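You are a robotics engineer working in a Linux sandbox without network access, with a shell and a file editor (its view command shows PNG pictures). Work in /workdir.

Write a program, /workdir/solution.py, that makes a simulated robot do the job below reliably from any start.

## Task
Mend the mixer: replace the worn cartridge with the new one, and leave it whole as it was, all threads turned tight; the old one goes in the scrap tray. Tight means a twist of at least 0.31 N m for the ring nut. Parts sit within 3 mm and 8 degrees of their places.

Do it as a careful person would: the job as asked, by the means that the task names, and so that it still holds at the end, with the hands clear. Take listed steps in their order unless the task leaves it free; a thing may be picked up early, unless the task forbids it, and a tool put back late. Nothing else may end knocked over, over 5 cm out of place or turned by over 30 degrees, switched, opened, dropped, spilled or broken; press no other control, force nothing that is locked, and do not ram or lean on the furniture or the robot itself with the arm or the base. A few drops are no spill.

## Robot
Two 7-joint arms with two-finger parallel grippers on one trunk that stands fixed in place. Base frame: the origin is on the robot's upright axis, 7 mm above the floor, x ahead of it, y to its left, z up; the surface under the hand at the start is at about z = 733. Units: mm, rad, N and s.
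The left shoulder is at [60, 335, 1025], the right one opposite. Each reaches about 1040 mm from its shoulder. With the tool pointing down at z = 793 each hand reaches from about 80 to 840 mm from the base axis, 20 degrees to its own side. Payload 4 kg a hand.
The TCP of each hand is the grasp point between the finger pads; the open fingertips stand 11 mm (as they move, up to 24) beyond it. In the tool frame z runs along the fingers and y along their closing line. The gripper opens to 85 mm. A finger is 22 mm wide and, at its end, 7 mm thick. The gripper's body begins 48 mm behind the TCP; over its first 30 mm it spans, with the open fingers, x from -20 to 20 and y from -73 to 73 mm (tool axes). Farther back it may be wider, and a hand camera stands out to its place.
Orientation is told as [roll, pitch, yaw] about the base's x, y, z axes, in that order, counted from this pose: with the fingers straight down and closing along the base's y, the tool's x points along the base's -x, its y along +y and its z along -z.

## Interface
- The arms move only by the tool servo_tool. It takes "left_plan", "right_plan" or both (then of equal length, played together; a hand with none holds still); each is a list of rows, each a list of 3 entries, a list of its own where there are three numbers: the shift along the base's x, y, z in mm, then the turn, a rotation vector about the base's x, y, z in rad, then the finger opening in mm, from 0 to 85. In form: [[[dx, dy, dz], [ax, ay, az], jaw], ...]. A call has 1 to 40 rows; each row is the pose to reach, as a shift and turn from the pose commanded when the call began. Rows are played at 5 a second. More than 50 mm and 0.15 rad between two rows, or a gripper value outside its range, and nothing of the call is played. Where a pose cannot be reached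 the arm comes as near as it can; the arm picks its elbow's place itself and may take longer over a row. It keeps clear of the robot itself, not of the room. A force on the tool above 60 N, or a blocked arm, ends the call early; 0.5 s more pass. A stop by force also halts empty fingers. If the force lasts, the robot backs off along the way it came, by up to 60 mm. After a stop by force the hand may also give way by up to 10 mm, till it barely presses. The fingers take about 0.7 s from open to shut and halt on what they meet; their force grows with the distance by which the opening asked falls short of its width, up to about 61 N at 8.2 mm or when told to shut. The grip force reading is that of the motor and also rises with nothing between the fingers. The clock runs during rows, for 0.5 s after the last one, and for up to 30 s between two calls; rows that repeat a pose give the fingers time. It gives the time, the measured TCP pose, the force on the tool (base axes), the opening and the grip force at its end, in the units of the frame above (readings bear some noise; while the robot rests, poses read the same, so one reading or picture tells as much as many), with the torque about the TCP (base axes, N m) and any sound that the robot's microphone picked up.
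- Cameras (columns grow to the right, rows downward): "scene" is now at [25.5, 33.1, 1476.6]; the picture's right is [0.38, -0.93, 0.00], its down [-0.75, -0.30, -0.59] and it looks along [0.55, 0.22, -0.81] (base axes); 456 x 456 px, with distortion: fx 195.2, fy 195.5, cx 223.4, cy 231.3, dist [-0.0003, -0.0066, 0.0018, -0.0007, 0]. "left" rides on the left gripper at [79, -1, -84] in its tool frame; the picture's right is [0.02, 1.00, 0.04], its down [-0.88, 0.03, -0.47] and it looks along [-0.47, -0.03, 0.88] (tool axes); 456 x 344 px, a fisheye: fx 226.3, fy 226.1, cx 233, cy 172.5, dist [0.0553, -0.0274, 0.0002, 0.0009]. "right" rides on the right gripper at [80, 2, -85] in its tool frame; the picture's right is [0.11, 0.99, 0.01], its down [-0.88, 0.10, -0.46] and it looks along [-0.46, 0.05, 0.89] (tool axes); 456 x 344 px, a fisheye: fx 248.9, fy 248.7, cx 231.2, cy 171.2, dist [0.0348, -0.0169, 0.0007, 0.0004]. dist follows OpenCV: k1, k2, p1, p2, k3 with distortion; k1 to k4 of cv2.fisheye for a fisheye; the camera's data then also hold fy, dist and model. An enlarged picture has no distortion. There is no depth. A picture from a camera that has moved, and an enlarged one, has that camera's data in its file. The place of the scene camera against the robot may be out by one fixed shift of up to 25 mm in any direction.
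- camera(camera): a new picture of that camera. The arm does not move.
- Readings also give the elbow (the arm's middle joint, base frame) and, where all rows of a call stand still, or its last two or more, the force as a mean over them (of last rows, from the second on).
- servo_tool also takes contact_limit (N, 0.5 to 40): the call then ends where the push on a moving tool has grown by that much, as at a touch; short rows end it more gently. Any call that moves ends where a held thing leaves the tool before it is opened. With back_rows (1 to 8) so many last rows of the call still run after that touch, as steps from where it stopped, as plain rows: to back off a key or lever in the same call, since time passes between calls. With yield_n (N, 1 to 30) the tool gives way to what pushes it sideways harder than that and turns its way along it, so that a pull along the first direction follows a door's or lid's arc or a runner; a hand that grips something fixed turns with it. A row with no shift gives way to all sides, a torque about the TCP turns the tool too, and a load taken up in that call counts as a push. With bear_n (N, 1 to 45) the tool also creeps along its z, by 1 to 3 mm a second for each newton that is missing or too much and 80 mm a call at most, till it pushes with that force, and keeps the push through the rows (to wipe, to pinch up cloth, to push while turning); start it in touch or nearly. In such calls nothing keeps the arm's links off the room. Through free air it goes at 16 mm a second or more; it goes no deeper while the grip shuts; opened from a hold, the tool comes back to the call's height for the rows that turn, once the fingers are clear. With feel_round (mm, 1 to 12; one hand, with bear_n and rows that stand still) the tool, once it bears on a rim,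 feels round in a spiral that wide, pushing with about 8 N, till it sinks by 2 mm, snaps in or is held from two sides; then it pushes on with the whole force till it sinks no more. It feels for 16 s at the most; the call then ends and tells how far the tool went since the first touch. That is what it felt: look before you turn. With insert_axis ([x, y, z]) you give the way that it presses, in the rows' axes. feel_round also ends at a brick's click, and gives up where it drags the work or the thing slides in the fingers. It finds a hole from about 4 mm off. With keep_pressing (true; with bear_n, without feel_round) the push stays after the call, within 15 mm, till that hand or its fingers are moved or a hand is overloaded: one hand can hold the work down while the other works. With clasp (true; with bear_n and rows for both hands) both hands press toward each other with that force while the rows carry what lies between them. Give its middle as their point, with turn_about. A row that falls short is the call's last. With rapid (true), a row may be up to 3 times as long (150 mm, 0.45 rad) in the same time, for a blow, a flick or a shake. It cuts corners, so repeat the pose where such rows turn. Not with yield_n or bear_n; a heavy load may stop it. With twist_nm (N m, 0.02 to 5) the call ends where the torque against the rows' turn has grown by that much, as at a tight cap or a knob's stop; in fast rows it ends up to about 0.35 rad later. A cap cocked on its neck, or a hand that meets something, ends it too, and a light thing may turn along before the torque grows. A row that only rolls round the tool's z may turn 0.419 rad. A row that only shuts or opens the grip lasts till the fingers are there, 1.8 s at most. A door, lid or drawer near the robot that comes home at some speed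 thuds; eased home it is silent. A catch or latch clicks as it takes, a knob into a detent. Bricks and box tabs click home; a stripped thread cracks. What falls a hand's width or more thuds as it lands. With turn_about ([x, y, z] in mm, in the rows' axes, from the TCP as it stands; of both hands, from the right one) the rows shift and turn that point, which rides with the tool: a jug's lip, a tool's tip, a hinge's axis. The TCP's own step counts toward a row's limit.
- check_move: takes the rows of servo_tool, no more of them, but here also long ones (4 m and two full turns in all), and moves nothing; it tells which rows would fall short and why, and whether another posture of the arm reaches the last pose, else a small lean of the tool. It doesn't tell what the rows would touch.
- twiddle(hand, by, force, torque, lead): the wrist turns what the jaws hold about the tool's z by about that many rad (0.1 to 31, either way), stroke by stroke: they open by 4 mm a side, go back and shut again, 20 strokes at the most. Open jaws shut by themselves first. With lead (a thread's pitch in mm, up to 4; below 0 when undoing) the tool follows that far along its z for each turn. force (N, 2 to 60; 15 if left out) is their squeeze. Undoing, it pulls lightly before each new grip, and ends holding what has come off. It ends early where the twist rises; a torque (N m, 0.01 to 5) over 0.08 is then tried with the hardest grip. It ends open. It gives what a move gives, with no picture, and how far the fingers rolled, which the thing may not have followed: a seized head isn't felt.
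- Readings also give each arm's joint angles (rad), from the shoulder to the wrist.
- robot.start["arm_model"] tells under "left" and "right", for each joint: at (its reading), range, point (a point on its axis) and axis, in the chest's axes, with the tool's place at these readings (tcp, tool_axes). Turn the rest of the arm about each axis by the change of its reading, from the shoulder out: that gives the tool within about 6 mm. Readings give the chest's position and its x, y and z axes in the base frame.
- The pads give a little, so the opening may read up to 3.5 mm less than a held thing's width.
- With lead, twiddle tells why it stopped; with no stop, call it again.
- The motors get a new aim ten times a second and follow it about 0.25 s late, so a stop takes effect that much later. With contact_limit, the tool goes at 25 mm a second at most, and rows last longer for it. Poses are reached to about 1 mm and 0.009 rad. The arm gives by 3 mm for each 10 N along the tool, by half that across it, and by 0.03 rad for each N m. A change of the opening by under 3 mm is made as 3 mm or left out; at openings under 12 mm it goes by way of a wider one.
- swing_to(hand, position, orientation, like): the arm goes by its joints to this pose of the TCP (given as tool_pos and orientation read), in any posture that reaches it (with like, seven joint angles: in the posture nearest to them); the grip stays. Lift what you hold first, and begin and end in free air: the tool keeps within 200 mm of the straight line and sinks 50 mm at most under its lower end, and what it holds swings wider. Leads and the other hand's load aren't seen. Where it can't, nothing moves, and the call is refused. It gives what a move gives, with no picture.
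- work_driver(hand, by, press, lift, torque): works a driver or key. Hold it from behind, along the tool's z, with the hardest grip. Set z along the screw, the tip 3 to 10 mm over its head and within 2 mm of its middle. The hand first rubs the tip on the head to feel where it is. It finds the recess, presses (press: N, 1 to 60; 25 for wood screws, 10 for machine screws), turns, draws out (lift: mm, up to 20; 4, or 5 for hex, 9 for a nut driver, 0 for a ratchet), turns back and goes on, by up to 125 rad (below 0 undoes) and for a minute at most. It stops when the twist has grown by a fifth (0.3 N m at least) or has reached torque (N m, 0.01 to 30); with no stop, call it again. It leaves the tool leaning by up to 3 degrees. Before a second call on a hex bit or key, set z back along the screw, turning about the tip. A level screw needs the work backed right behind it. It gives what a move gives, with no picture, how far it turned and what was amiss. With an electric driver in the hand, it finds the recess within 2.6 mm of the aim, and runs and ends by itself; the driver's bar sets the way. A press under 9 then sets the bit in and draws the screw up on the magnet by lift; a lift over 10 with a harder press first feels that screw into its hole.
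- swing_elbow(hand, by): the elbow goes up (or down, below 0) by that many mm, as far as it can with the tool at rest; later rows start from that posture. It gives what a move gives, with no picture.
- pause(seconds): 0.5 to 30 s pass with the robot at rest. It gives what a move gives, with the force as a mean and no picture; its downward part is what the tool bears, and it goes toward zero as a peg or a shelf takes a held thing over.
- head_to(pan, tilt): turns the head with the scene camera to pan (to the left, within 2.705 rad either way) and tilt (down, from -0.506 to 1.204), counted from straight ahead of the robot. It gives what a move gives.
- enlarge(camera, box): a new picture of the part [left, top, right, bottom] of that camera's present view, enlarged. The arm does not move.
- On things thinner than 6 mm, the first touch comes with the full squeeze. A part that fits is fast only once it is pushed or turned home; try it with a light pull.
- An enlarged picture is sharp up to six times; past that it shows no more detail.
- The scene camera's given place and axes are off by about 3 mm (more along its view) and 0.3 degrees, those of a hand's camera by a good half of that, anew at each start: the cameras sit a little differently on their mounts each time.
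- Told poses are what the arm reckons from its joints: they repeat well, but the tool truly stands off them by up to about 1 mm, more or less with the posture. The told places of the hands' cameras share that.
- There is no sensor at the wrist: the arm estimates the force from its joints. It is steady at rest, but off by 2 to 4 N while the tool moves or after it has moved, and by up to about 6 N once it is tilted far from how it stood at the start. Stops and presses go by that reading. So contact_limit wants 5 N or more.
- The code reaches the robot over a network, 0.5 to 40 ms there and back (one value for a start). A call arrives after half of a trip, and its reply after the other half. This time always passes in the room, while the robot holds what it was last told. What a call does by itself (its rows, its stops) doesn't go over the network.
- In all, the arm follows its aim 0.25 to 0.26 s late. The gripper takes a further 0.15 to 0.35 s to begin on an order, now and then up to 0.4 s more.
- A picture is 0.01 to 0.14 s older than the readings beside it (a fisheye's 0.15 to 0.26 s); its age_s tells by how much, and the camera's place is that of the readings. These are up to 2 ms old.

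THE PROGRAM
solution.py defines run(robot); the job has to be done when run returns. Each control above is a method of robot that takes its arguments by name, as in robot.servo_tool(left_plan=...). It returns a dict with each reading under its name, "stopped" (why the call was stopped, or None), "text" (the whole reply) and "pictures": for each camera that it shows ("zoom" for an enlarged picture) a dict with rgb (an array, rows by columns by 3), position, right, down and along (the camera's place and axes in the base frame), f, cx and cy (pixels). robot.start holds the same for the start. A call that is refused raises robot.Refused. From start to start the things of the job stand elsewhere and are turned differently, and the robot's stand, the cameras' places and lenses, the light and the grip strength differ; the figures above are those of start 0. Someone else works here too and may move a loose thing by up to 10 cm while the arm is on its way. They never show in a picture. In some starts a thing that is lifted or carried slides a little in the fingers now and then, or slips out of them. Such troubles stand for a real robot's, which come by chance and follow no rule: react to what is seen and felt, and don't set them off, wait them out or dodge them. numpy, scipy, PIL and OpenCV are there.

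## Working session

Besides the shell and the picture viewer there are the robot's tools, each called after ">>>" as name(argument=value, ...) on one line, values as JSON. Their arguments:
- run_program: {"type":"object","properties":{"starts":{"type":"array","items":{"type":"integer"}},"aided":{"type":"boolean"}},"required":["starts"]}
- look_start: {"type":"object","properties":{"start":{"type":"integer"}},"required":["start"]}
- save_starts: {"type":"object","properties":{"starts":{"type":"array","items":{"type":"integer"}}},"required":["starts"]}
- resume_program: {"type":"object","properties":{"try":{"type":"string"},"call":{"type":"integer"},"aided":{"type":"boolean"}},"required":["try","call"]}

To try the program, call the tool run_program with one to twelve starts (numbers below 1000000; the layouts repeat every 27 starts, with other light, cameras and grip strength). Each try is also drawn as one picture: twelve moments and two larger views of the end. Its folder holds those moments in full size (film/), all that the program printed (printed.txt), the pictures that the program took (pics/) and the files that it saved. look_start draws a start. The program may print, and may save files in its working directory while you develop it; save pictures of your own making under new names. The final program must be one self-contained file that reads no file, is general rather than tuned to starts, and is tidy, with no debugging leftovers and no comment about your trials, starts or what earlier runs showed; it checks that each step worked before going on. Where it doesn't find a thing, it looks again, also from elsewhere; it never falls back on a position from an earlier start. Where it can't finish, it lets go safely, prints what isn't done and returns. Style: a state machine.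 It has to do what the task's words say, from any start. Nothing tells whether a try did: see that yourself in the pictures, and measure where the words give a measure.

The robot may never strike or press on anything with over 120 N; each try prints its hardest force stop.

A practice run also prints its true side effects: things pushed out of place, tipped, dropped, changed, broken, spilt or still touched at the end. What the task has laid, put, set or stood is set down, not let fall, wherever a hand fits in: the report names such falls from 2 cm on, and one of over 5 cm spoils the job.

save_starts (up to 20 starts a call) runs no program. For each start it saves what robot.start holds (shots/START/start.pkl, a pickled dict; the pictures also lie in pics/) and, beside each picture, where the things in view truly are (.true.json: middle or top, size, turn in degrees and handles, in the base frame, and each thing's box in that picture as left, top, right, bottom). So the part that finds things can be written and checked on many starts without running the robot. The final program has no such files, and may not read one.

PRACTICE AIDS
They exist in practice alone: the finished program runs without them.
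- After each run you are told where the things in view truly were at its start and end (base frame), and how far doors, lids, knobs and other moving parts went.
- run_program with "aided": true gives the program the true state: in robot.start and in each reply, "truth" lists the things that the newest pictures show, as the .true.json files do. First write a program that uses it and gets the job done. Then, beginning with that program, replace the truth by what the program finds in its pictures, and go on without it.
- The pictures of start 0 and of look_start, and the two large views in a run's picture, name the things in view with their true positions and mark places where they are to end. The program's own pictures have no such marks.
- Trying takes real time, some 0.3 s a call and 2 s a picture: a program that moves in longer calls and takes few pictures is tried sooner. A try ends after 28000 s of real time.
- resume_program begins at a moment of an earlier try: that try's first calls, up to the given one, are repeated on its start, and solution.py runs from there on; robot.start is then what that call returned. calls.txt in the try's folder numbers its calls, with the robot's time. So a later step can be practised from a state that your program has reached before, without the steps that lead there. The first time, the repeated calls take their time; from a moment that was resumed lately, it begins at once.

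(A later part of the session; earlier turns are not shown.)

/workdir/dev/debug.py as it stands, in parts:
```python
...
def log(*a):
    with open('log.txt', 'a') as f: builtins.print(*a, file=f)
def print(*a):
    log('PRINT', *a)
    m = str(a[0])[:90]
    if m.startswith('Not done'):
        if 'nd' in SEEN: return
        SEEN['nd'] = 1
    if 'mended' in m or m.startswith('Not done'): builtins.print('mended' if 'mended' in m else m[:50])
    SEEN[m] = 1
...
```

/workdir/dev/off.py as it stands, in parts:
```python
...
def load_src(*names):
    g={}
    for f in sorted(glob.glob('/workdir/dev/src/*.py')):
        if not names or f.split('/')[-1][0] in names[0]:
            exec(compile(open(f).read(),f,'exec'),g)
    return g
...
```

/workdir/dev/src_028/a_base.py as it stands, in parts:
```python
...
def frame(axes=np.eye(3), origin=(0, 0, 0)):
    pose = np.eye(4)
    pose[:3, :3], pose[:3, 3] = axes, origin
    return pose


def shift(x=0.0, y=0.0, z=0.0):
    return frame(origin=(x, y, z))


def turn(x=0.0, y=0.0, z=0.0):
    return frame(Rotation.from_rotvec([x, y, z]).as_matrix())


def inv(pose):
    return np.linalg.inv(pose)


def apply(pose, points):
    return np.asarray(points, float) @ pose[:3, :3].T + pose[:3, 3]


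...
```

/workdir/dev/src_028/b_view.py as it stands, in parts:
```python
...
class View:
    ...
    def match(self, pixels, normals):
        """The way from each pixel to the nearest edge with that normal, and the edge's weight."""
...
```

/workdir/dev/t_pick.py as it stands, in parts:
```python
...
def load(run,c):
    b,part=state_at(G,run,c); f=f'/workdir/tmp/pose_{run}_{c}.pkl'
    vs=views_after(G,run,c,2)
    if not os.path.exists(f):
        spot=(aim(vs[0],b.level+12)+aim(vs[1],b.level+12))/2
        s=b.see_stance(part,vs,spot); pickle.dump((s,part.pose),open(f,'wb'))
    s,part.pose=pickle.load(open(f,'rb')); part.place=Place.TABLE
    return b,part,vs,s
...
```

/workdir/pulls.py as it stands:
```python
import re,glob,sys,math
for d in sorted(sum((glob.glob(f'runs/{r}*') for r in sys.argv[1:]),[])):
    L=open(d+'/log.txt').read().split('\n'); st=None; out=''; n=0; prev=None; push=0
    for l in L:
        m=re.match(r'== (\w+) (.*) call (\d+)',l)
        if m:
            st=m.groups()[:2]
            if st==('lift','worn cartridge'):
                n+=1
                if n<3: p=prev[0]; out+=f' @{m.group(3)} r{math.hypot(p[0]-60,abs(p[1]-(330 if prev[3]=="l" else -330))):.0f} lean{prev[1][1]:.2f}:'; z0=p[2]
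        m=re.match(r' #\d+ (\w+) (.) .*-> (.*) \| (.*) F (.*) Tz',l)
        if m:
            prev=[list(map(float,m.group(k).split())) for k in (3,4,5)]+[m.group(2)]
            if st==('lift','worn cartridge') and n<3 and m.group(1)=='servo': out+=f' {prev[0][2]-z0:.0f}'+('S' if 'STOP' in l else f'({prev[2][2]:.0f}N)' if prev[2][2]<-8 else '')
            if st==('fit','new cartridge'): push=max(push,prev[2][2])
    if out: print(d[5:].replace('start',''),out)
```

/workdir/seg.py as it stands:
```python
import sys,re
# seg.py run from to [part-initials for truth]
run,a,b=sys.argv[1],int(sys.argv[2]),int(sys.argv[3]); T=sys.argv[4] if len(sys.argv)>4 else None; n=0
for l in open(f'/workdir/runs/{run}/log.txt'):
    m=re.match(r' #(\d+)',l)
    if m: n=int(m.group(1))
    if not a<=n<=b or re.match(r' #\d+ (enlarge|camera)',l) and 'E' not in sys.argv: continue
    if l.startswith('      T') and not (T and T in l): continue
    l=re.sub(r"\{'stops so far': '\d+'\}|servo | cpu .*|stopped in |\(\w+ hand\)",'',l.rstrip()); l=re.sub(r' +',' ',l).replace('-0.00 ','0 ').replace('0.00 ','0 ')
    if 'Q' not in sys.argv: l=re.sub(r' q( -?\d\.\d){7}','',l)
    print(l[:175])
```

```bash
cd /workdir && python pulls.py 031 | grep _82 | sed 's/@/\n@/g' | cut -c1-170; python seg.py 031_start82 150 162 "T worn" Q | cut -c1-190;  python seg.py 031_start82 173 184 "T worn" Q | cut -c1-190
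```

```text
031_82  
@151 r659 lean0.30: 0S 0 0(-13N) 0(-19N) 0(-23N) 0(-24N) 0(-24N) 0(-25N) 0(-25N) 0 
@173 r656 lean0.45: 0S 0 0(-13N) 0(-20N) 0(-24N) 0(-28N) 0(-30N) 0(-29N) 0(-30N) 0
 #150 l t256.3 8x[0.2 -0.1 -39.0|0 0 0.00|39] {'contact_limit': 10} -> 687.0 127.7 879.5 | -0.002 0.298 2.412 F 0.3 -2.4 -0.5 Tz 0.13 gap 39.3 q -0.2 1.1 -1.1 1.2 1.0 1.1 -0.1
 #151 l t258.1 2x[0.0 0.0 0.0|0 0 0.00|0] -> 686.8 127.7 880.3 | 0.005 0.304 2.414 F 0.8 0.2 0.4 Tz -0.29 gap 22.4 q -0.2 1.1 -1.1 1.2 1.0 1.1 -0.1
== lift worn cartridge call 151 t 258.1
 #152 l t259.1 10x[0.0 0.0 46.0|0 0 0.00|0] {'contact_limit': 6.0} -> 686.9 127.7 880.4 | 0.005 0.304 2.414 F 0.0 0.2 -0.4 Tz -0.3 gap 22.4 q -0.2 1.1 -1.1 1.2 1.0 1.1 -0.1 ST
 #153 l t260.2 3x[0.0 0.0 3.0|0 0 0.00|0] -> 686.8 127.7 880.4 | 0.004 0.304 2.414 F 1.3 0.1 -6.9 Tz -0.29 gap 22.4 q -0.2 1.1 -1.1 1.2 1.0 1.1 -0.1
 #154 l t261.4 3x[0.3 0.0 3.0|0 0 0.00|0] -> 686.8 127.6 880.4 | 0.002 0.302 2.414 F -1.9 1.0 -13.4 Tz -0.28 gap 22.4 q -0.2 1.1 -1.1 1.2 1.0 1.1 -0.1
 T worn cartridge [692.0, 123.0, 853.0] -87.0 0 [818.0, 889.0]
 #155 l t262.5 3x[-0.4 0.2 3.0|0 0 0.00|0] -> 686.8 127.5 880.4 | 0.001 0.300 2.416 F 1.1 0.0 -19.2 Tz 0.06 gap 22.4 q -0.2 1.1 -1.1 1.2 1.0 1.1 -0.1
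 #156 l t263.7 3x[0.2 0.0 3.0|0 0 -0.00|0] -> 686.8 127.4 880.5 | 0.000 0.293 2.416 F 1.5 0.2 -23.3 Tz -0.02 gap 22.4 q -0.2 1.1 -1.1 1.2 1.0 1.1 -0.1
 T worn cartridge [692.0, 122.0, 853.0] -87.0 0 [818.0, 889.0]
 #157 l t264.8 3x[0.3 0.0 3.0|0 0 -0.00|0] -> 686.9 127.3 880.5 | -0.002 0.290 2.415 F 0.0 0.8 -23.7 Tz -0.01 gap 22.4 q -0.2 1.1 -1.1 1.2 1.0 1.1 -0.1
 #158 l t265.9 3x[0.0 0.2 3.0|-0.01 0 -0.00|0] -> 686.9 127.3 880.5 | 0.000 0.290 2.415 F 2.0 0.1 -24.2 Tz -0.02 gap 22.4 q -0.2 1.1 -1.1 1.2 1.0 1.1 -0.1
 #159 l t267.1 3x[0.4 0.0 3.0|0 -0.01 -0.00|0] -> 686.8 127.4 880.5 | 0.000 0.293 2.415 F 3.5 -0.7 -24.6 Tz -0.07 gap 22.4 q -0.2 1.1 -1.1 1.2 1.0 1.1 -0.1
 #160 l t268.2 3x[0.7 -0.1 3.0|0 0 -0.00|0] -> 686.8 127.4 880.5 | 0.002 0.295 2.415 F 2.8 -0.3 -24.6 Tz -0.06 gap 22.4 q -0.2 1.1 -1.1 1.2 1.0 1.1 -0.1
 #161 l t269.4 3x[-1.6 -0.6 -23.9|0.01 0.02 0.00|0] -> 686.8 127.5 880.5 | 0.002 0.300 2.415 F -4.0 1.8 -1.7 Tz 0.29 gap 22.4 q -0.2 1.1 -1.1 1.2 1.0 1.1 -0.1
PRINT Setback in LIFT: the worn cartridge does not come up
== recover worn cartridge call 161 t 269.4
 #162 l t271.1 2x[0.0 0.0 0.0|0 0 0.00|39] -> 686.8 127.4 881.2 | 0.000 0.302 2.416 F 1.5 -0.3 0.2 Tz 0.03 gap 38.9 q -0.2 1.1 -1.1 1.2 1.0 1.1 -0.1
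 #173 l t286.0 2x[0.0 0.0 0.0|0 0 0.00|0] -> 684.7 129.5 880.4 | 0.000 0.448 2.419 F -2.5 -1.7 -1.0 Tz 0.26 gap 22.4 q -0.3 1.0 -1.1 1.4 1.0 0.8 -0.2
== lift worn cartridge call 173 t 286.0
 #174 l t287.1 10x[0.0 0.0 46.0|0 0 0.00|0] {'contact_limit': 6.0} -> 684.7 129.5 880.4 | 0.000 0.448 2.419 F -1.8 -1.4 -1.2 Tz 0.28 gap 22.4 q -0.3 1.0 -1.1 1.4 1.0 0.8 -0.2 
 #175 l t288.2 3x[-0.4 -0.3 3.0|0 0 0.00|0] -> 684.7 129.5 880.4 | 0.000 0.447 2.419 F -0.6 -1.4 -7.8 Tz 0.32 gap 22.4 q -0.3 1.0 -1.1 1.4 1.0 0.8 -0.2
 T worn cartridge [692.0, 123.0, 853.0] -87.0 0 [818.0, 889.0]
 #176 l t289.6 3x[-0.1 -0.3 3.0|0 0 0.00|0] -> 684.7 129.4 880.6 | 0.000 0.443 2.419 F -2.0 2.7 -13.4 Tz -0.41 gap 22.4 q -0.3 1.0 -1.1 1.4 1.0 0.8 -0.2
 T worn cartridge [692.0, 123.0, 853.0] -86.0 0 [818.0, 889.0]
 #177 l t290.7 3x[-0.4 0.5 3.0|0 0 0.00|0] -> 684.7 129.5 880.6 | 0.000 0.447 2.421 F 1.7 -0.2 -19.5 Tz 0.14 gap 22.4 q -0.3 1.0 -1.1 1.4 1.0 0.8 -0.2
 T worn cartridge [692.0, 123.0, 854.0] -86.0 0 [818.0, 889.0]
 #178 l t291.8 3x[0.3 -0.0 3.0|0 0 -0.00|0] -> 684.7 129.6 880.7 | 0.002 0.447 2.421 F -0.9 -0.3 -23.8 Tz -0.15 gap 22.4 q -0.3 1.0 -1.1 1.4 1.0 0.8 -0.2
 #179 l t293.0 3x[-0.2 -0.1 3.0|0 0 0.00|0] -> 684.7 129.6 880.7 | 0.003 0.445 2.422 F 0.3 -1.7 -28.1 Tz -0.03 gap 22.4 q -0.3 1.0 -1.1 1.4 1.0 0.8 -0.2
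 #180 l t294.1 3x[0.1 -0.3 3.0|0 0 -0.00|0] -> 684.7 129.6 880.8 | 0.005 0.445 2.422 F 1.3 -0.7 -29.9 Tz 0.1 gap 22.4 q -0.3 1.0 -1.1 1.4 1.0 0.8 -0.2
 #181 l t295.3 3x[0.3 -0.1 3.0|0 0 0.00|0] -> 684.6 129.6 880.8 | 0.005 0.447 2.424 F 2.9 -0.3 -29.4 Tz -0.06 gap 22.4 q -0.3 1.0 -1.1 1.4 1.0 0.8 -0.2
 #182 l t296.4 3x[0.6 -0.1 3.0|0 0 -0.00|0] -> 684.6 129.6 880.8 | 0.007 0.447 2.424 F 1.9 0.1 -29.9 Tz -0.06 gap 22.4 q -0.3 1.0 -1.1 1.4 1.0 0.8 -0.2
 #183 l t297.5 3x[-0.3 0.8 -23.6|0.01 0.02 -0.00|0] -> 684.6 129.6 880.8 | 0.003 0.449 2.424 F -5.3 2.6 -2.7 Tz 0.32 gap 22.4 q -0.3 1.0 -1.1 1.4 1.0 0.8 -0.2
PRINT Setback in LIFT: the worn cartridge does not come up
== recover worn cartridge call 183 t 297.5
 #184 l t299.3 2x[0.0 0.0 0.0|0 0 0.00|39] -> 684.7 129.4 881.1 | 0.003 0.449 2.424 F 0.4 -0.8 -0.3 Tz 0.1 gap 38.9 q -0.3 1.0 -1.1 1.4 1.0 0.8 -0.2
```

```bash
cd /workdir && python seg.py 031_start116 34 66 "T mixer" | cut -c1-170;  python seg.py 031_start89 80 90 "T dome" | cut -c1-170
```

```text
 #34 l t65.1 3x[0.0 -0.3 -14.1|0 0 -0.00|67] -> 721.8 171.9 917.7 | -0.002 0.003 1.461 F -0.2 0.9 -0.3 Tz 0.02 gap 67.1
 fit see_mixer sup 0.66 d [-0.61 0.08 -0.32] deg [-0.08 0.09 -0.24] at [721.97 171.83 734.45] yaw -96.5
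 likelier see_mounted 0.75 0.75
 #36 l t67.4 3x[0.2 -0.9 -5.0|0 0 -0.00|67] -> 722.1 170.1 912.8 | -0.002 0.003 1.461 F 0.0 0.0 0.6 Tz -0.03 gap 67.1
 #37 l t69.3 7x[-0.0 0.2 -34.2|0 0 -0.00|67] {'contact_limit': 10} -> 721.6 169.9 878.2 | 0.002 -0.004 1.455 F -1.0 -0.6 0.7 Tz -0.05 gap 67.1
 #38 l t71.4 2x[0.0 0.0 0.0|0 0 0.00|0] -> 721.7 169.8 878.6 | 0.000 -0.004 1.455 F -1.2 -0.9 0.9 Tz -0.05 gap 50.3
 T mixer lever [726.0, 202.0, 869.0] -97.0 3 [851.0, 886.0]
== lift lever call 38 t 71.4
 #39 l t72.5 8x[0.0 0.0 40.0|0 0 0.00|0] {'contact_limit': 6.0} -> 721.7 169.7 879.5 | 0.000 -0.007 1.456 F 0.0 -0.6 1.4 Tz -0.01 gap 50.3 STOP row 3 : the force on the t
 T mixer lever [726.0, 202.0, 869.0] -97.0 3 [852.0, 887.0]
 #40 l t73.6 3x[0.0 -0.1 3.0|0 0 0.00|0] -> 721.7 169.7 879.5 | 0.000 -0.005 1.456 F 0.7 -1.6 -2.4 Tz 0.0 gap 50.3
 #41 l t74.7 3x[0.1 -0.3 3.0|0 0 0.00|0] -> 721.7 169.7 879.6 | 0.002 -0.005 1.456 F 0.9 -1.9 -9.3 Tz -0.02 gap 50.3
 #42 l t75.8 3x[0.2 -0.4 3.0|0 0 0.00|0] -> 721.7 169.7 879.8 | 0.004 -0.003 1.456 F 1.4 0.0 -10.8 Tz -0.04 gap 50.3
 T mixer lever [726.0, 202.0, 870.0] -97.0 3 [852.0, 888.0]
 #43 l t77.0 3x[0.3 0.0 3.0|0 0 0.00|0] -> 721.7 169.7 880.0 | 0.004 -0.002 1.456 F 1.0 0.5 -10.3 Tz -0.02 gap 50.3
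 #44 l t78.1 3x[0.2 0.1 3.0|0 0 0.00|0] -> 721.9 169.8 880.2 | 0.007 0.000 1.454 F 2.2 0.5 -11.0 Tz -0.01 gap 50.3
 #45 l t79.2 3x[0.4 0.1 3.0|0 0 0.00|0] -> 721.8 169.9 880.3 | 0.004 0.000 1.456 F 3.2 0.6 -11.1 Tz -0.21 gap 50.3
 #46 l t80.4 3x[0.6 0.1 3.0|0 0 0.00|0] -> 721.9 169.9 880.5 | 0.007 0.002 1.458 F 2.2 -0.5 -11.7 Tz -0.17 gap 50.3
 T mixer lever [726.0, 202.0, 870.0] -97.0 3 [852.0, 889.0]
 #47 l t81.5 3x[0.4 -0.1 3.0|0 -0.01 -0.00|0] -> 721.8 169.9 880.7 | 0.003 0.003 1.455 F 3.9 0.1 -11.2 Tz 0.0 gap 50.3
 #48 l t82.6 3x[-2.2 0.8 -22.8|0.01 0.02 -0.00|0] -> 722.1 169.7 882.6 | -0.002 0.005 1.456 F -1.9 2.4 -0.6 Tz -0.02 gap 50.3
 T mixer lever [727.0, 202.0, 872.0] -97.0 3 [854.0, 891.0]
PRINT Setback in LIFT: the lever does not come up
== recover lever call 48 t 82.6
 #49 l t84.0 2x[0.0 0.0 0.0|0 0 0.00|67] -> 722.1 170.8 879.7 | -0.002 0.005 1.456 F 0.7 0.3 0.1 Tz 0.01 gap 67.1
 T mixer lever [727.0, 202.0, 871.0] -97.0 3 [853.0, 889.0]
 #50 l t85.3 4x[0.0 0.0 40.0|0 0 0.00|67] -> 721.6 169.8 920.9 | -0.004 0.005 1.456 F 0.4 -1.1 -0.4 Tz 0.0 gap 67.1
== find lever call 50 t 85.3
 #51 l t86.8 2x[0.3 1.7 -3.1|0 0 0.00|85] -> 722.2 171.7 917.1 | -0.002 0.005 1.456 F 0.3 -0.9 0.5 Tz -0.05 gap 85.0
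 fit see_mixer sup 0.65 d [-0.01 -0.11 -0.07] deg [-0.07 0.1 0.11] at [721.87 171.86 734.39] yaw -96.4
 likelier see_mounted 0.64 0.76
== choose lever call 52 t 86.8
== take_off lever call 52 t 86.8
 fit see_mixer sup 0.66 d [ 0.08 -0.01 -0.12] deg [-0.09 0.09 -0.04] at [721.82 171.78 734.27] yaw -96.5
 likelier see_mounted 0.65 0.75
 #54 l t90.4 3x[-0.0 -1.1 -5.0|0 0 0.00|67] -> 722.1 170.9 912.4 | -0.004 0.005 1.456 F -0.3 -0.8 0.5 Tz -0.04 gap 67.1
 #55 l t92.3 7x[0.0 -0.1 -31.5|0 0 0.00|67] {'contact_limit': 10} -> 722.1 171.1 880.8 | -0.002 -0.004 1.456 F -0.1 -0.2 1.5 Tz 0.16 gap 67.1
 #56 l t94.1 2x[0.0 0.0 0.0|0 0 0.00|0] -> 722.3 170.3 881.3 | 0.004 -0.003 1.456 F 0.6 -1.9 1.6 Tz 0.2 gap 50.3
== lift lever call 56 t 94.1
 #57 l t95.2 8x[0.0 0.0 40.0|0 0 0.00|0] {'contact_limit': 6.0} -> 721.9 170.3 881.1 | 0.004 -0.005 1.456 F 0.0 -0.9 0.9 Tz 0.22 gap 50.3 STOP row 3 : the force on the to
 T mixer lever [726.0, 202.0, 871.0] -97.0 3 [853.0, 889.0]
 #58 l t96.3 3x[0.0 -0.2 3.0|0 0 0.00|0] -> 721.9 170.4 881.2 | 0.004 -0.001 1.458 F 1.4 -1.8 -4.8 Tz -0.01 gap 50.3
 T mixer lever [726.0, 202.0, 871.0] -97.0 3 [852.0, 889.0]
 #59 l t97.4 3x[0.3 -0.4 3.0|0 0 -0.00|0] -> 721.9 170.4 881.3 | 0.002 -0.001 1.456 F -2.2 -2.1 -9.3 Tz 0.18 gap 50.3
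 #60 l t98.5 3x[-0.4 -0.4 3.0|0 0 0.00|0] -> 721.9 170.4 881.5 | 0.004 0.000 1.458 F 1.7 -0.5 -11.0 Tz 0.16 gap 50.3
 T mixer lever [726.0, 202.0, 871.0] -97.0 3 [853.0, 889.0]
 #61 l t99.7 3x[0.3 -0.1 3.0|0 0 -0.00|0] -> 721.9 170.4 881.7 | 0.009 0.000 1.457 F 1.3 0.5 -10.8 Tz 0.17 gap 50.3
 #62 l t100.8 3x[0.3 0.1 3.0|0 -0.01 0.00|0] -> 722.0 170.4 881.8 | 0.004 0.002 1.459 F 3.0 0.5 -10.5 Tz 0.03 gap 50.3
 T mixer lever [726.0, 202.0, 871.0] -96.0 3 [853.0, 890.0]
 #63 l t102.1 3x[0.6 0.1 3.0|0 0 -0.00|0] -> 723.4 169.3 899.7 | -0.014 0.000 1.459 F -1.1 -0.1 -1.4 Tz 0.08 gap 50.3
 T mixer lever [728.0, 200.0, 887.0] -97.0 8 [864.0, 910.0]
 #64 l t102.8 1x[0.5 -0.1 0.6|0 0.01 -0.00|0] -> 723.5 169.6 899.6 | 0.000 0.004 1.461 F -0.4 -0.5 -2.6 Tz 0.06 gap 50.3
 T mixer lever [728.0, 200.0, 887.0] -96.0 8 [864.0, 909.0]
 #65 l t104.2 4x[-1.3 1.3 21.2|0 0 0.00|0] -> 722.7 170.5 921.3 | 0.000 0.003 1.459 F 0.8 -0.8 -1.6 Tz -0.03 gap 50.3
 T mixer lever [727.0, 202.0, 908.0] -96.0 8 [886.0, 931.0]
 likelier see_held 0.69 0.69
 slid [ 1.1 -0.4 -0.9] [-0. -5. 0.]
== choose lever call 66 t 104.2
== park lever call 66 t 104.2
 T mixer lever [726.0, 202.0, 908.0] -96.0 8 [885.0, 930.0]
 #80 l t127.9 2x[0.0 0.0 0.0|0 0 0.00|0] -> 723.3 171.4 855.0 | 0.005 -0.003 1.454 F 1.2 -0.7 0.6 Tz 0.05 gap 49.5
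== lift dome cover call 80 t 127.9
 #81 l t128.9 11x[0.0 0.0 55.0|0 0 0.00|0] {'contact_limit': 6.0} -> 723.3 171.4 855.0 | 0.005 -0.003 1.454 F 1.1 0.1 0.5 Tz -0.01 gap 49.5 STOP row 2 : the force on the 
 #82 l t130.1 3x[0.2 0.0 3.0|0 0 0.00|0] -> 723.2 171.4 855.0 | 0.003 0.000 1.454 F 6.3 -1.0 -6.5 Tz -0.08 gap 49.5
 #83 l t131.2 3x[1.3 -0.2 3.0|0 0 0.00|0] -> 723.3 171.5 855.0 | 0.005 0.002 1.454 F -2.5 -0.2 -9.8 Tz 0.0 gap 49.5
 #84 l t132.3 3x[-0.5 -0.0 3.0|0 0 0.00|0] -> 723.3 171.4 855.1 | 0.005 0.000 1.461 F 0.5 -0.4 -10.7 Tz -0.04 gap 49.5
 T dome cover [723.0, 171.0, 841.0] -96.0 0 [831.0, 851.0]
 #85 l t133.4 3x[0.1 -0.1 3.0|0 0 -0.00|0] -> 723.3 171.4 855.0 | 0.005 -0.002 1.454 F 3.5 -2.7 -11.7 Tz 0.13 gap 49.5
 T dome cover [723.0, 171.0, 841.0] -97.0 0 [831.0, 851.0]
 #86 l t134.5 3x[0.7 -0.5 3.0|0 0 0.00|0] -> 723.3 171.4 855.1 | 0.005 0.000 1.454 F 1.8 -0.8 -11.3 Tz 0.07 gap 49.5
 #87 l t135.6 3x[0.4 -0.2 3.0|0 0 0.00|0] -> 723.3 171.4 855.1 | 0.005 0.000 1.454 F 3.5 -1.1 -12.2 Tz 0.06 gap 49.5
 #88 l t136.7 3x[0.7 -0.2 3.0|0 0 0.00|0] -> 723.3 171.4 855.1 | 0.005 -0.002 1.462 F 5.1 -0.1 -12.0 Tz 0.02 gap 49.5
 T dome cover [723.0, 171.0, 841.0] -96.0 0 [831.0, 851.0]
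 #89 l t137.9 3x[1.0 -0.0 3.0|0 0 -0.00|0] -> 723.3 171.4 855.1 | 0.007 -0.002 1.456 F 2.4 0.6 -10.7 Tz 0.15 gap 49.5
 T dome cover [723.0, 171.0, 841.0] -97.0 0 [831.0, 851.0]
 #90 l t139.2 4x[-3.9 1.2 -23.9|0 0.02 0.00|0] -> 723.3 171.5 855.1 | 0.004 0.002 1.455 F 2.3 -1.0 0.4 Tz 0.0 gap 49.5
PRINT Setback in LIFT: the dome cover does not come up
== recover dome cover call 90 t 139.2
```

```bash
cd /workdir && python seg.py 031_start89 420 462 "T mixer" | grep -v "likelier\|see_mixer" | cut -c1-150
```

```text
 #420 l t657.8 4x[0.1 0.1 -19.0|0 0 -0.00|67] {'contact_limit': 10} -> 600.3 198.9 762.3 | -0.002 0.004 1.459 F 0.8 -0.1 0.0 Tz -0.02 gap 67.5
 fit see_part sup 0.66 d [-0.23 0.81 -0.71] deg [0. 0. 0.] at [600.15 199.42 736.65] yaw -96.5
 fit see_part sup 0.74 d [-0. 0.01 0.08] deg [ 0. 0. -0.3] at [600.14 199.43 736.73] yaw -96.4
 #422 l t661.8 2x[0.0 0.0 0.0|0 0 0.00|0] -> 600.5 199.3 762.8 | 0.000 -0.002 1.459 F -0.9 0.2 -0.3 Tz -0.04 gap 50.3
 T mixer lever [603.0, 230.0, 752.0] -96.0 0 [737.0, 767.0]
== lift lever call 422 t 661.8
 #423 l t663.7 7x[0.0 0.0 40.0|0 0 0.00|0] -> 600.8 199.2 803.1 | 0.000 0.000 1.459 F -0.7 1.2 -1.3 Tz -0.05 gap 50.3
 T mixer lever [604.0, 229.0, 792.0] -96.0 0 [777.0, 807.0]
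 slid [-0.7 0.2 0.1] [ 0. 0. -0.]
== choose lever call 424 t 663.7
== fit lever call 424 t 663.7
 #426 l t666.1 7x[0.0 0.0 119.3|0 0 0.00|0] -> 600.4 199.3 921.5 | 0.000 0.000 1.459 F 0.6 1.1 -1.8 Tz -0.05 gap 50.3
 T mixer lever [603.0, 229.0, 910.0] -96.0 0 [895.0, 925.0]
 #427 l t668.0 7x[123.0 -27.2 0.2|0 0 -0.00|0] -> 723.7 172.1 921.9 | 0.000 0.000 1.459 F 0.7 0.9 -1.5 Tz -0.01 gap 50.3
 T mixer lever [727.0, 202.0, 910.0] -96.0 0 [895.0, 926.0]
 slid [-0.9 0.1 0.3] [ 0. 0. -0.]
 #429 l t670.1 3x[-0.1 -0.3 -5.3|0 0 -0.01|0] -> 723.2 171.7 916.6 | 0.000 0.000 1.450 F 1.2 0.2 -1.3 Tz -0.03 gap 50.3
 T mixer lever [727.0, 201.0, 905.0] -97.0 0 [890.0, 920.0]
 #430 l t672.6 11x[0.1 0.0 -41.2|0 0 -0.00|0] {'contact_limit': 6.0} -> 723.4 171.3 892.1 | 0.000 0.000 1.450 F 0.1 0.0 -0.1 Tz 0.12 gap 50.3 STOP row
 T mixer lever [727.0, 201.0, 881.0] -97.0 0 [866.0, 896.0]
 #431 l t673.7 3x[0.0 0.0 -5.0|0 0 -0.00|0] -> 723.4 171.3 892.0 | -0.004 0.002 1.449 F -1.3 0.5 5.9 Tz 0.1 gap 50.3
 T mixer lever [727.0, 201.0, 881.0] -97.0 0 [865.0, 896.0]
 #432 l t674.8 3x[-0.3 0.1 -4.7|0 0 -0.00|0] -> 723.4 171.4 892.0 | -0.005 0.002 1.449 F -2.9 0.9 10.8 Tz 0.08 gap 50.3
 #433 l t675.9 3x[-0.6 0.2 -1.7|0 0 -0.00|0] -> 723.3 171.4 892.0 | -0.007 0.007 1.445 F -1.0 0.0 13.5 Tz 0.08 gap 50.3
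 T mixer lever [727.0, 201.0, 880.0] -97.0 1 [865.0, 896.0]
 #434 l t676.8 2x[0.7 -0.2 11.3|0 -0.01 -0.00|0] -> 723.4 171.4 892.0 | -0.002 0.007 1.445 F 1.2 -1.1 -0.1 Tz 0.2 gap 50.3
 T mixer lever [727.0, 201.0, 881.0] -97.0 0 [865.0, 896.0]
== let_go lever call 434 t 676.8
 #435 l t678.1 2x[0.0 0.0 0.0|0 0 0.00|67] -> 723.4 171.4 892.1 | -0.002 0.005 1.445 F 0.7 -1.0 0.2 Tz 0.2 gap 67.5
 T mixer lever [729.0, 201.0, 872.0] -101.0 12 [845.0, 899.0]
 #436 l t679.4 4x[0.0 0.0 40.0|0 0 0.00|67] -> 722.9 172.4 932.2 | -0.002 0.005 1.447 F 0.4 0.8 -0.3 Tz -0.11 gap 67.5
PRINT Setback in LET_GO: the lever is not seen in its seat
== recover lever call 437 t 679.4
 #438 l t681.2 2x[0.0 0.0 0.0|0 0 0.00|68] -> 722.7 172.0 932.3 | -0.002 0.005 1.445 F -0.1 1.3 -0.6 Tz -0.1 gap 67.5
 #439 l t682.8 5x[-0.5 0.1 40.0|0 0 0.00|68] -> 722.7 172.1 972.2 | -0.002 0.005 1.445 F 0.4 0.6 0.9 Tz -0.06 gap 67.5
== find lever call 439 t 682.8
 #441 l t683.7 2x[-1.0 1.3 0.0|0 0 0.01|85] -> 721.3 173.1 971.7 | -0.002 0.005 1.454 F 0.1 -0.1 0.7 Tz -0.05 gap 85.0
 #442 l t685.4 5x[0.3 -0.1 -53.4|0 0 0.00|85] -> 722.3 172.8 919.5 | 0.000 -0.002 1.454 F 0.4 -0.9 0.4 Tz -0.18 gap 85.0
== choose lever call 443 t 685.4
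== take_off lever call 443 t 685.4
 #444 l t687.2 2x[2.0 -0.6 0.1|0 0 -0.00|67] -> 724.3 173.0 918.5 | 0.002 -0.002 1.454 F 0.3 0.4 0.6 Tz -0.06 gap 67.1
 #446 l t689.3 3x[-0.9 -2.1 -5.0|0 0 -0.06|67] -> 723.3 170.3 913.7 | 0.000 0.005 1.393 F -0.5 0.5 -0.3 Tz 0.03 gap 67.1
 #447 l t690.8 5x[-0.0 0.1 -24.9|0 0 -0.00|67] {'contact_limit': 10} -> 722.7 170.0 888.1 | 0.000 0.005 1.393 F 0.6 -0.4 1.0 Tz -0.06 gap 67.1
 #448 l t692.6 2x[0.0 0.0 0.0|0 0 0.00|0] -> 723.2 170.3 888.7 | 0.002 0.005 1.391 F 1.4 -0.2 0.4 Tz -0.06 gap 50.3
== lift lever call 448 t 692.6
 #449 l t694.7 8x[0.0 0.0 40.0|0 0 0.00|0] {'contact_limit': 6.0} -> 723.4 170.8 929.1 | 0.000 0.005 1.393 F 0.5 0.6 -1.6 Tz 0.0 gap 50.3
 T mixer lever [729.0, 202.0, 912.0] -101.0 12 [885.0, 939.0]
 #450 l t695.4 1x[0.0 0.0 0.0|0 0 0.00|0] -> 723.4 170.4 928.8 | 0.002 0.005 1.391 F 0.4 -0.6 -2.4 Tz 0.0 gap 50.3
 T mixer lever [729.0, 201.0, 912.0] -101.0 12 [885.0, 939.0]
 slid [ 2.4 -0.4 0.5] [-1. -9. -1.]
== choose lever call 451 t 695.4
== fit lever call 451 t 695.4
 #452 l t697.2 4x[-0.5 -2.5 -11.7|0.21 -0.02 0.08|0] -> 722.5 167.8 917.1 | 0.002 -0.210 1.466 F 3.4 -0.5 -1.5 Tz -0.01 gap 50.3
 T mixer lever [726.0, 202.0, 907.0] -97.0 1 [892.0, 923.0]
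 slid [ 2.3 -0.2 0. ] [-1. -9. -1.]
 #454 l t698.9 2x[0.2 0.0 -2.7|0 0 -0.00|0] -> 722.5 168.0 914.6 | 0.011 -0.206 1.464 F 0.6 0.6 -1.4 Tz -0.06 gap 50.3
 T mixer lever [726.0, 202.0, 905.0] -97.0 0 [889.0, 920.0]
 #455 l t701.3 11x[0.1 -0.0 -41.2|0 0 -0.00|0] {'contact_limit': 6.0} -> 722.8 167.4 890.6 | 0.011 -0.206 1.464 F 1.0 2.1 -0.3 Tz -0.06 gap 50.3 STOP 
 T mixer lever [727.0, 201.0, 881.0] -97.0 0 [865.0, 896.0]
 #456 l t702.4 3x[0.2 0.4 -5.0|0 0 -0.00|0] -> 722.7 167.4 890.6 | 0.005 -0.211 1.463 F -2.2 -0.2 6.0 Tz -0.1 gap 50.3
 #457 l t703.5 3x[-0.4 -0.0 -4.6|0 0 0.00|0] -> 722.7 167.4 890.5 | 0.003 -0.211 1.463 F -4.0 0.2 11.1 Tz -0.12 gap 50.3
 T mixer lever [727.0, 201.0, 881.0] -97.0 1 [865.0, 896.0]
 #458 l t704.6 3x[-0.8 0.0 -1.5|0 0 0.00|0] -> 722.6 167.4 890.5 | 0.000 -0.209 1.459 F -2.5 0.5 12.5 Tz -0.16 gap 50.3
 #459 l t705.5 2x[0.8 -0.4 11.0|0 -0.01 -0.00|0] -> 722.8 167.4 890.6 | 0.011 -0.207 1.459 F 0.8 -2.2 0.3 Tz -0.1 gap 50.3
 T mixer lever [727.0, 201.0, 881.0] -97.0 0 [865.0, 896.0]
== let_go lever call 459 t 705.5
 #460 l t706.8 2x[0.0 0.0 0.0|0 0 0.00|67] -> 722.4 168.1 890.6 | 0.002 -0.209 1.461 F 1.4 0.1 -0.8 Tz -0.1 gap 67.5
 T mixer lever [732.0, 199.0, 853.0] -103.0 63 [796.0, 909.0]
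 #461 l t708.3 4x[0.0 0.0 40.0|0 0 0.00|67] -> 722.1 168.7 929.9 | 0.002 -0.209 1.461 F -1.0 0.5 2.6 Tz -0.1 gap 67.5
PRINT Setback in LET_GO: the lever is not seen in its seat
== recover lever call 462 t 708.3
```

```bash
cd /workdir && python seg.py 031_start108 430 450 "T mixer" | grep -v "see_mixer" | cut -c1-150; grep "T new" runs/031_start108/log.txt | tail -12
```

```text
 #430 l t704.2 3x[0.0 0.0 -5.0|0 0 0.00|68] -> 520.8 418.8 776.7 | 0.002 0.002 1.672 F -3.0 -2.5 -0.5 Tz 0.16 gap 67.8
 #431 l t705.5 4x[-0.0 0.0 -19.0|0 0 -0.00|68] {'contact_limit': 10} -> 521.1 418.7 757.4 | 0.002 0.002 1.672 F -2.9 -1.6 -0.6 Tz 0.11 gap 67.8
 fit see_part sup 0.60 d [ 0.42 0.12 -0.41] deg [0. 0. 0.] at [520.54 419.9 732.73] yaw -84.2
 fit see_part sup 0.69 d [0. 0.01 0.05] deg [ 0. 0. -0.04] at [520.55 419.91 732.78] yaw -84.3
 #433 l t709.1 2x[0.0 0.0 0.0|0 0 0.00|0] -> 521.1 418.8 757.7 | 0.002 0.002 1.672 F -3.0 -1.5 -0.3 Tz 0.11 gap 51.5
 T mixer lever [518.0, 451.0, 748.0] -84.0 0 [733.0, 764.0]
== lift lever call 433 t 709.1
 #434 l t711.0 7x[0.0 0.0 40.0|0 0 0.00|0] -> 521.4 418.3 798.1 | 0.002 0.002 1.672 F -3.1 -1.8 -4.3 Tz 0.02 gap 51.5
 T mixer lever [518.0, 451.0, 788.0] -84.0 0 [773.0, 804.0]
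 likelier see_held 0.65 0.65
 slid [0.5 0.5 0.2] [ 0. -0. 0.]
== choose lever call 435 t 711.0
== fit lever call 435 t 711.0
 T mixer lever [518.0, 451.0, 788.0] -84.0 0 [772.0, 804.0]
 #437 l t713.4 7x[0.0 0.0 120.9|0 0 0.00|0] -> 520.4 418.9 919.0 | 0.002 0.002 1.672 F -1.0 -1.1 -1.3 Tz 0.16 gap 51.5
 T mixer lever [517.0, 451.0, 909.0] -84.0 0 [894.0, 925.0]
 #438 l t715.3 7x[128.2 8.5 -0.2|0 0 -0.00|0] -> 649.0 427.7 917.6 | 0.002 0.002 1.672 F -2.7 -1.3 -1.5 Tz 0.1 gap 51.5
 T mixer lever [645.0, 460.0, 906.0] -84.0 4 [887.0, 926.0]
 #439 l t716.2 2x[-0.1 -0.2 0.5|0 0 -0.00|0] -> 648.7 427.5 918.9 | 0.002 0.002 1.663 F -2.8 -0.7 -2.4 Tz 0.13 gap 51.5
 T mixer lever [646.0, 460.0, 908.0] -84.0 4 [888.0, 927.0]
 likelier see_held 0.68 0.68
 slid [0.7 0.7 0.7] [ 0. -4. 0.]
 #441 l t718.2 3x[0.4 -0.5 -5.3|0.07 0.01 0.00|0] -> 649.2 426.8 913.3 | -0.004 -0.066 1.665 F -1.4 -0.9 -1.2 Tz 0.06 gap 51.5
 T mixer lever [646.0, 460.0, 905.0] -84.0 0 [889.0, 920.0]
 #442 l t720.4 11x[-0.0 0.1 -41.2|0 0 0.00|0] {'contact_limit': 6.0} -> 649.4 426.8 889.9 | -0.004 -0.066 1.674 F -3.0 -2.4 0.6 Tz 0.13 gap 51.5 STOP 
 T mixer lever [646.0, 460.0, 881.0] -84.0 0 [865.0, 897.0]
 #443 l t721.6 3x[-0.6 -0.5 -5.0|0 0 -0.00|0] -> 649.5 426.9 889.9 | 0.000 -0.064 1.664 F -3.3 -1.9 7.2 Tz 0.11 gap 51.5
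 T mixer lever [646.0, 460.0, 881.0] -84.0 0 [865.0, 896.0]
 #444 l t722.7 3x[-0.7 -0.4 -3.9|0 0 0.00|0] -> 649.5 426.7 889.9 | 0.000 -0.071 1.670 F -3.0 -1.6 13.0 Tz 0.08 gap 51.5
 T mixer lever [646.0, 460.0, 881.0] -84.0 0 [865.0, 897.0]
 #445 l t723.6 2x[1.4 0.8 8.9|0 0 -0.00|0] -> 649.6 426.7 889.9 | 0.009 -0.070 1.669 F -2.0 -1.2 1.0 Tz 0.14 gap 51.5
== let_go lever call 445 t 723.6
 #446 l t725.1 2x[0.0 0.0 0.0|0 0 0.00|68] -> 649.6 426.7 889.9 | 0.008 -0.070 1.660 F -2.6 -1.7 -0.1 Tz 0.12 gap 68.5
 T mixer lever [648.0, 460.0, 872.0] -89.0 12 [845.0, 899.0]
 #447 l t726.6 4x[0.0 0.0 40.0|0 0 0.00|68] -> 649.3 427.1 929.8 | 0.008 -0.070 1.660 F -2.6 0.0 -2.3 Tz 0.13 gap 68.5
 likelier see_mounted 0.17 0.38
PRINT Setback in LET_GO: the lever is not seen in its seat
== recover lever call 448 t 726.6
 #449 l t728.4 2x[0.0 0.0 0.0|0 0 0.00|68] -> 649.3 426.9 929.5 | 0.008 -0.070 1.660 F -2.4 0.0 -2.2 Tz 0.13 gap 68.5
 #450 l t729.8 4x[0.0 0.0 40.0|0 0 0.00|68] -> 649.2 427.1 969.8 | 0.009 -0.070 1.661 F -2.3 -0.8 -2.5 Tz 0.01 gap 68.5
== find lever call 450 t 729.8
      T new cartridge [649.0, 427.0, 888.0] -84.0 0 [851.0, 924.0]
      T new cartridge [650.0, 428.0, 882.0] -88.0 0 [845.0, 918.0]
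      T new cartridge [650.0, 427.0, 862.0] -88.0 0 [826.0, 898.0]
      T new cartridge [650.0, 427.0, 862.0] -89.0 0 [826.0, 898.0]
      T new cartridge [649.0, 427.0, 857.0] -89.0 0 [821.0, 894.0]
      T new cartridge [650.0, 427.0, 854.0] -88.0 0 [818.0, 890.0]
      T new cartridge [650.0, 427.0, 849.0] -89.0 0 [813.0, 886.0]
      T new cartridge [649.0, 427.0, 844.0] -89.0 0 [808.0, 880.0]
      T new cartridge [649.0, 427.0, 841.0] -89.0 0 [805.0, 878.0]
      T new cartridge [649.0, 427.0, 841.0] -89.0 0 [805.0, 877.0]
      T new cartridge [649.0, 427.0, 841.0] -89.0 0 [805.0, 878.0]
      T new cartridge [649.0, 427.0, 841.0] -89.0 0 [805.0, 877.0]
```

```bash
cd /workdir && cat > pulls.py <<'E'
import sys,re,glob
# pulls.py part RUN...
part=sys.argv[1]
for R in sys.argv[2:]:
  for d in sorted(glob.glob(f'runs/{R}*')):
    out=[];on=False;z0=0
    for l in open(d+'/log.txt'):
        m=re.match(r' #(\d+) servo (\w).*-> (\S+) (\S+) (\S+) \| (\S+) (\S+) \S+ F \S+ \S+ (\S+)',l)
        if l.startswith('=='):
            on=l.startswith('== lift '+part) and last.startswith(('== take_off','== unscrew')); last=l
            if on: out.append(f"{chr(10)+'   ' if out else ''}@{n} r{((x-60)**2+(y-(330 if s=='l' else -330))**2)**.5:.0f} lean{lean:.2f}:"); z0=z
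        if m:
            n,s=m.group(1,2); x,y,z,r,lean,F=map(float,m.groups()[2:])
            if on: out.append(f"{z-z0:.0f}{'S' if 'STOP' in l else ''}"+(f'({-F:.0f}N)' if F<-5 else ''))
    print(d[5:].replace('start',''),*out)
E
python pulls.py lever 031 | cut -c1-150; python pulls.py dome 031 | cut -c1-150;  python pulls.py worn 031_start82 | cut -c1-190; python pulls.py stop 031 | grep S; python pulls.py "ring nut" 031 | grep S
```

```text
031_108 @40 r597 lean-0.00: 41 40
031_109 @40 r665 lean0.00: 40 39
031_110 @40 r638 lean-0.01: 40 40
031_116 @38 r681 lean-0.00: 1S 1 1(9N) 1(11N) 1(10N) 2(11N) 2(11N) 2(12N) 2(11N) 4 
   @56 r681 lean-0.00: -0S -0 0(9N) 0(11N) 0(11N) 0(10N) 18 18 40
031_30 @38 r690 lean-0.00: 39 39
031_5 @38 r641 lean0.00: 40 40
031_60 @38 r615 lean-0.00: 40 40
031_82 @39 r665 lean-0.00: 41 40
031_83 @38 r638 lean0.00: 40 40
031_89 @38 r682 lean0.00: 41 40 
   @448 r682 lean0.01: 40 40
031_90 @38 r607 lean0.00: 40 40
031_92 @43 r625 lean0.00: 40 39
031_108 @80 r597 lean0.00: 0S 0(8N) 7 9 9 56
031_109 @81 r665 lean0.00: 0S 0(6N) 0(12N) 14 14 55
031_110 @121 r638 lean-0.00: 0S 0 0(12N) 12 14 54
031_116 @103 r681 lean0.00: 0S 0 0(12N) 0(12N) 0(12N) 0(12N) 0(10N) 0(11N) 0(14N) 0 
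   @123 r678 lean0.15: 0S 0 0(10N) 13 12 55
031_30 @79 r689 lean0.14: 0S 0(6N) 10 13 56
031_5 @78 r640 lean0.00: 5S 8 8 54
031_60 @79 r615 lean0.01: -0S -0 -0(11N) -0(16N) 15 16 56
031_82 @79 r665 lean0.00: 55 55
031_83 @78 r638 lean0.01: 54 54
031_89 @80 r682 lean-0.00: 0S 0(6N) 0(10N) 0(11N) 0(12N) 0(11N) 0(12N) 0(12N) 0(11N) 0 
   @100 r680 lean0.15: 0S 0(6N) 9 11 56
031_90 @79 r607 lean0.00: 56 55
031_92 @83 r625 lean-0.00: 55 55
031_82 @151 r659 lean0.30: 0S 0(7N) 0(13N) 0(19N) 0(23N) 0(24N) 0(24N) 0(25N) 0(25N) 0 
   @173 r656 lean0.45: 0S 0(8N) 0(13N) 0(20N) 0(24N) 0(28N) 0(30N) 0(29N) 0(30N) 0 
   @196 r655 lean0.45: 0S 0 0(12N) 0(17N) 0(21N) 0(23N) 0(23N) 0(24N) 0(24N) 0 
   @219 r653 lean0.60: 0S 0(7N) 0(14N) 0(20N) 0(22N) 0(27N) 0(30N) 0(29N) 0(29N) 0 
   @257 r651 lean0.75: 0S 0(9N) 0(15N) 0(19N) 0(23N) 0(27N) 1(25N) 1(25N) 1(26N) 1 
   @283 r649 lean0.90: 0S 0(6N) 0(13N) 0(18N) 0(22N) 0(26N) 0(27N) 1(28N) 1(27N) 1 
   @308 r646 lean1.05: 0S 0(7N) 0(15N) 0(21N) 0(25N) 0(30N) 0(34N) 0(36N) 1(35N) 1 
   @396 r647 lean1.06: 0S 0 0(11N) 0(16N) 0(19N) 1(21N) 1(22N) 1(23N) 1(23N) 1 
   @421 r648 lean1.05: 0S 0(6N) 0(13N) 0(18N) 0(22N) 0(24N) 1(26N) 1(26N) 1(26N) 1(6N)
```

```bash
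cd /workdir && cat > dev/t_torque.py <<'E'
import sys,re,glob,pickle; sys.path.insert(0,'/workdir/dev')
from off import *
from scipy.optimize import least_squares
G=load_src(); shift,turn,frame,inv,apply=[G[k] for k in 'shift turn frame inv apply'.split()]
S=pickle.load(open(sorted(glob.glob('/workdir/shots/*/start.pkl'))[0],'rb')); M=S['arm_model']['left']
def fk(q):
    pose=shift(*S['chest position']); P=[];A=[]
    for p,a,at,x in zip(M['point'],M['axis'],M['at'],q):
        P.append(apply(pose,p)); A.append(pose[:3,:3]@np.array(a))
        pose=pose@shift(*p)@turn(*np.multiply(a,x-at))@inv(shift(*p))
    return np.array(P),np.array(A),pose@frame(np.transpose(M['tool_axes']),M['tcp'])
def ik(T,q0,w=20):
    f=lambda q:(lambda t:np.r_[t[:3,3]-T[:3,3],300*G['turn_between'](t,T),w*(q-q0)])(fk(q)[2])
    return least_squares(f,q0).x
MASS=np.array([1.377,1.164,1.164,0.93,0.678,0.678,0.5])
def torques(q,mg=1.1):
    P,A,T=fk(q); ends=np.vstack([P[1:],P[6]+60*T[:3,2]]); C=np.vstack([(P+ends)/2,T[:3,3]-95*T[:3,2]]); m=np.append(MASS,mg)*9.81
    arm=lambda i,p: np.cross(p-P[i],[0,0,1])@A[i]/1000
    return np.array([(arm(i,C[i:])*m[i:]).sum() for i in range(7)]), np.array([arm(i,T[:3,3]) for i in range(7)])
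if __name__=='__main__':
    print(np.array(M['point']),np.array(M['range']).T,sep='\n')
    for run,calls in [('031_start82',[158,181,204,227,265,291,316,404,429]),('031_start116',[45,108]),('031_start89',[86])]:
        for l in open(f'/workdir/runs/{run}/log.txt'):
            m=re.match(r' #(\d+) servo l.*-> (.*) \| (.*) F (.*) Tz.* q ((?:\S+ ){7})',l)
            if m and int(m.group(1)) in calls:
                p,o,F,q=[np.array(list(map(float,g.split()))) for g in m.groups()[1:]]
                T=frame(G['Rotation'].from_euler('xyz',o).as_matrix(),p)@turn(y=np.pi); q=ik(T,q)
                g,j=torques(q); print(m.group(1),F[2],o[1],'q',q[:6],'tau',(g-F[2]*j)[1:6].round(1))
E
python dev/t_torque.py
```

```text
[[  60.   330.  -128.4]
 [  60.3  335.4    0. ]
 [ 101.5  339.5  206.4]
 [ 145.   331.4  412.1]
 [ 338.5  408.9  419.2]
 [ 435.6  451.   423.1]
 [ 435.5  451.2  255.6]]
[[-3.05 -2.2  -3.05  0.03 -3.05 -2.04 -3.05]
 [ 3.05  2.2   3.05  2.53  3.05  2.04  3.05]]
158 -24.2 0.29 q [-0.22  1.07 -1.13  1.23  0.98  1.09] tau [-37.2 -15.6 -12.    0.3  -3.2]
181 -29.4 0.447 q [-0.32  1.01 -1.09  1.43  0.99  0.81] tau [-37.3 -18.6 -14.5   0.7  -5.5]
204 -23.6 0.445 q [-0.11  0.87 -0.84  1.49  1.08  0.78] tau [-36.1 -11.2 -15.5   2.6  -3. ]
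227 -29.4 0.592 q [-0.22  0.83 -0.81  1.66  1.21  0.46] tau [-37.2 -13.7 -18.    2.3  -5.1]
265 -25.1 0.745 q [ 0.24  0.65  0.    1.84  1.03 -0.17] tau [-37.3  -1.5 -18.2  -1.   -5.1]
291 -27.9 0.892 q [ 0.07  0.7  -0.23  1.97  0.2  -0.39] tau [-37.9  -5.4 -17.8   0.2  -9.7]
316 -35.7 1.044 q [-0.37  1.   -0.87  2.06 -0.24 -0.73] tau [-36.7 -20.4 -14.3   6.7  -7.9]
404 -23.4 1.038 q [ 0.18  0.78 -0.31  2.07 -0.4  -0.8 ] tau [-35.4  -3.9 -14.3   2.5  -8.9]
429 -26.2 1.04 q [ 0.17  0.78 -0.31  2.07 -0.39 -0.8 ] tau [-37.1  -4.2 -15.3   2.7  -9.6]
45 -11.1 0.0 q [ 0.18  1.09 -0.21  0.6   0.18  1.47] tau [-35.5  -1.9 -12.9  -0.    0. ]
108 -12.4 -0.002 q [ 0.18  1.1  -0.2   0.66  0.18  1.4 ] tau [-36.4  -2.1 -13.2  -0.    0. ]
86 -11.3 0.0 q [ 0.18  1.11 -0.2   0.64  0.18  1.41] tau [-35.8  -2.  -12.8  -0.    0. ]
```

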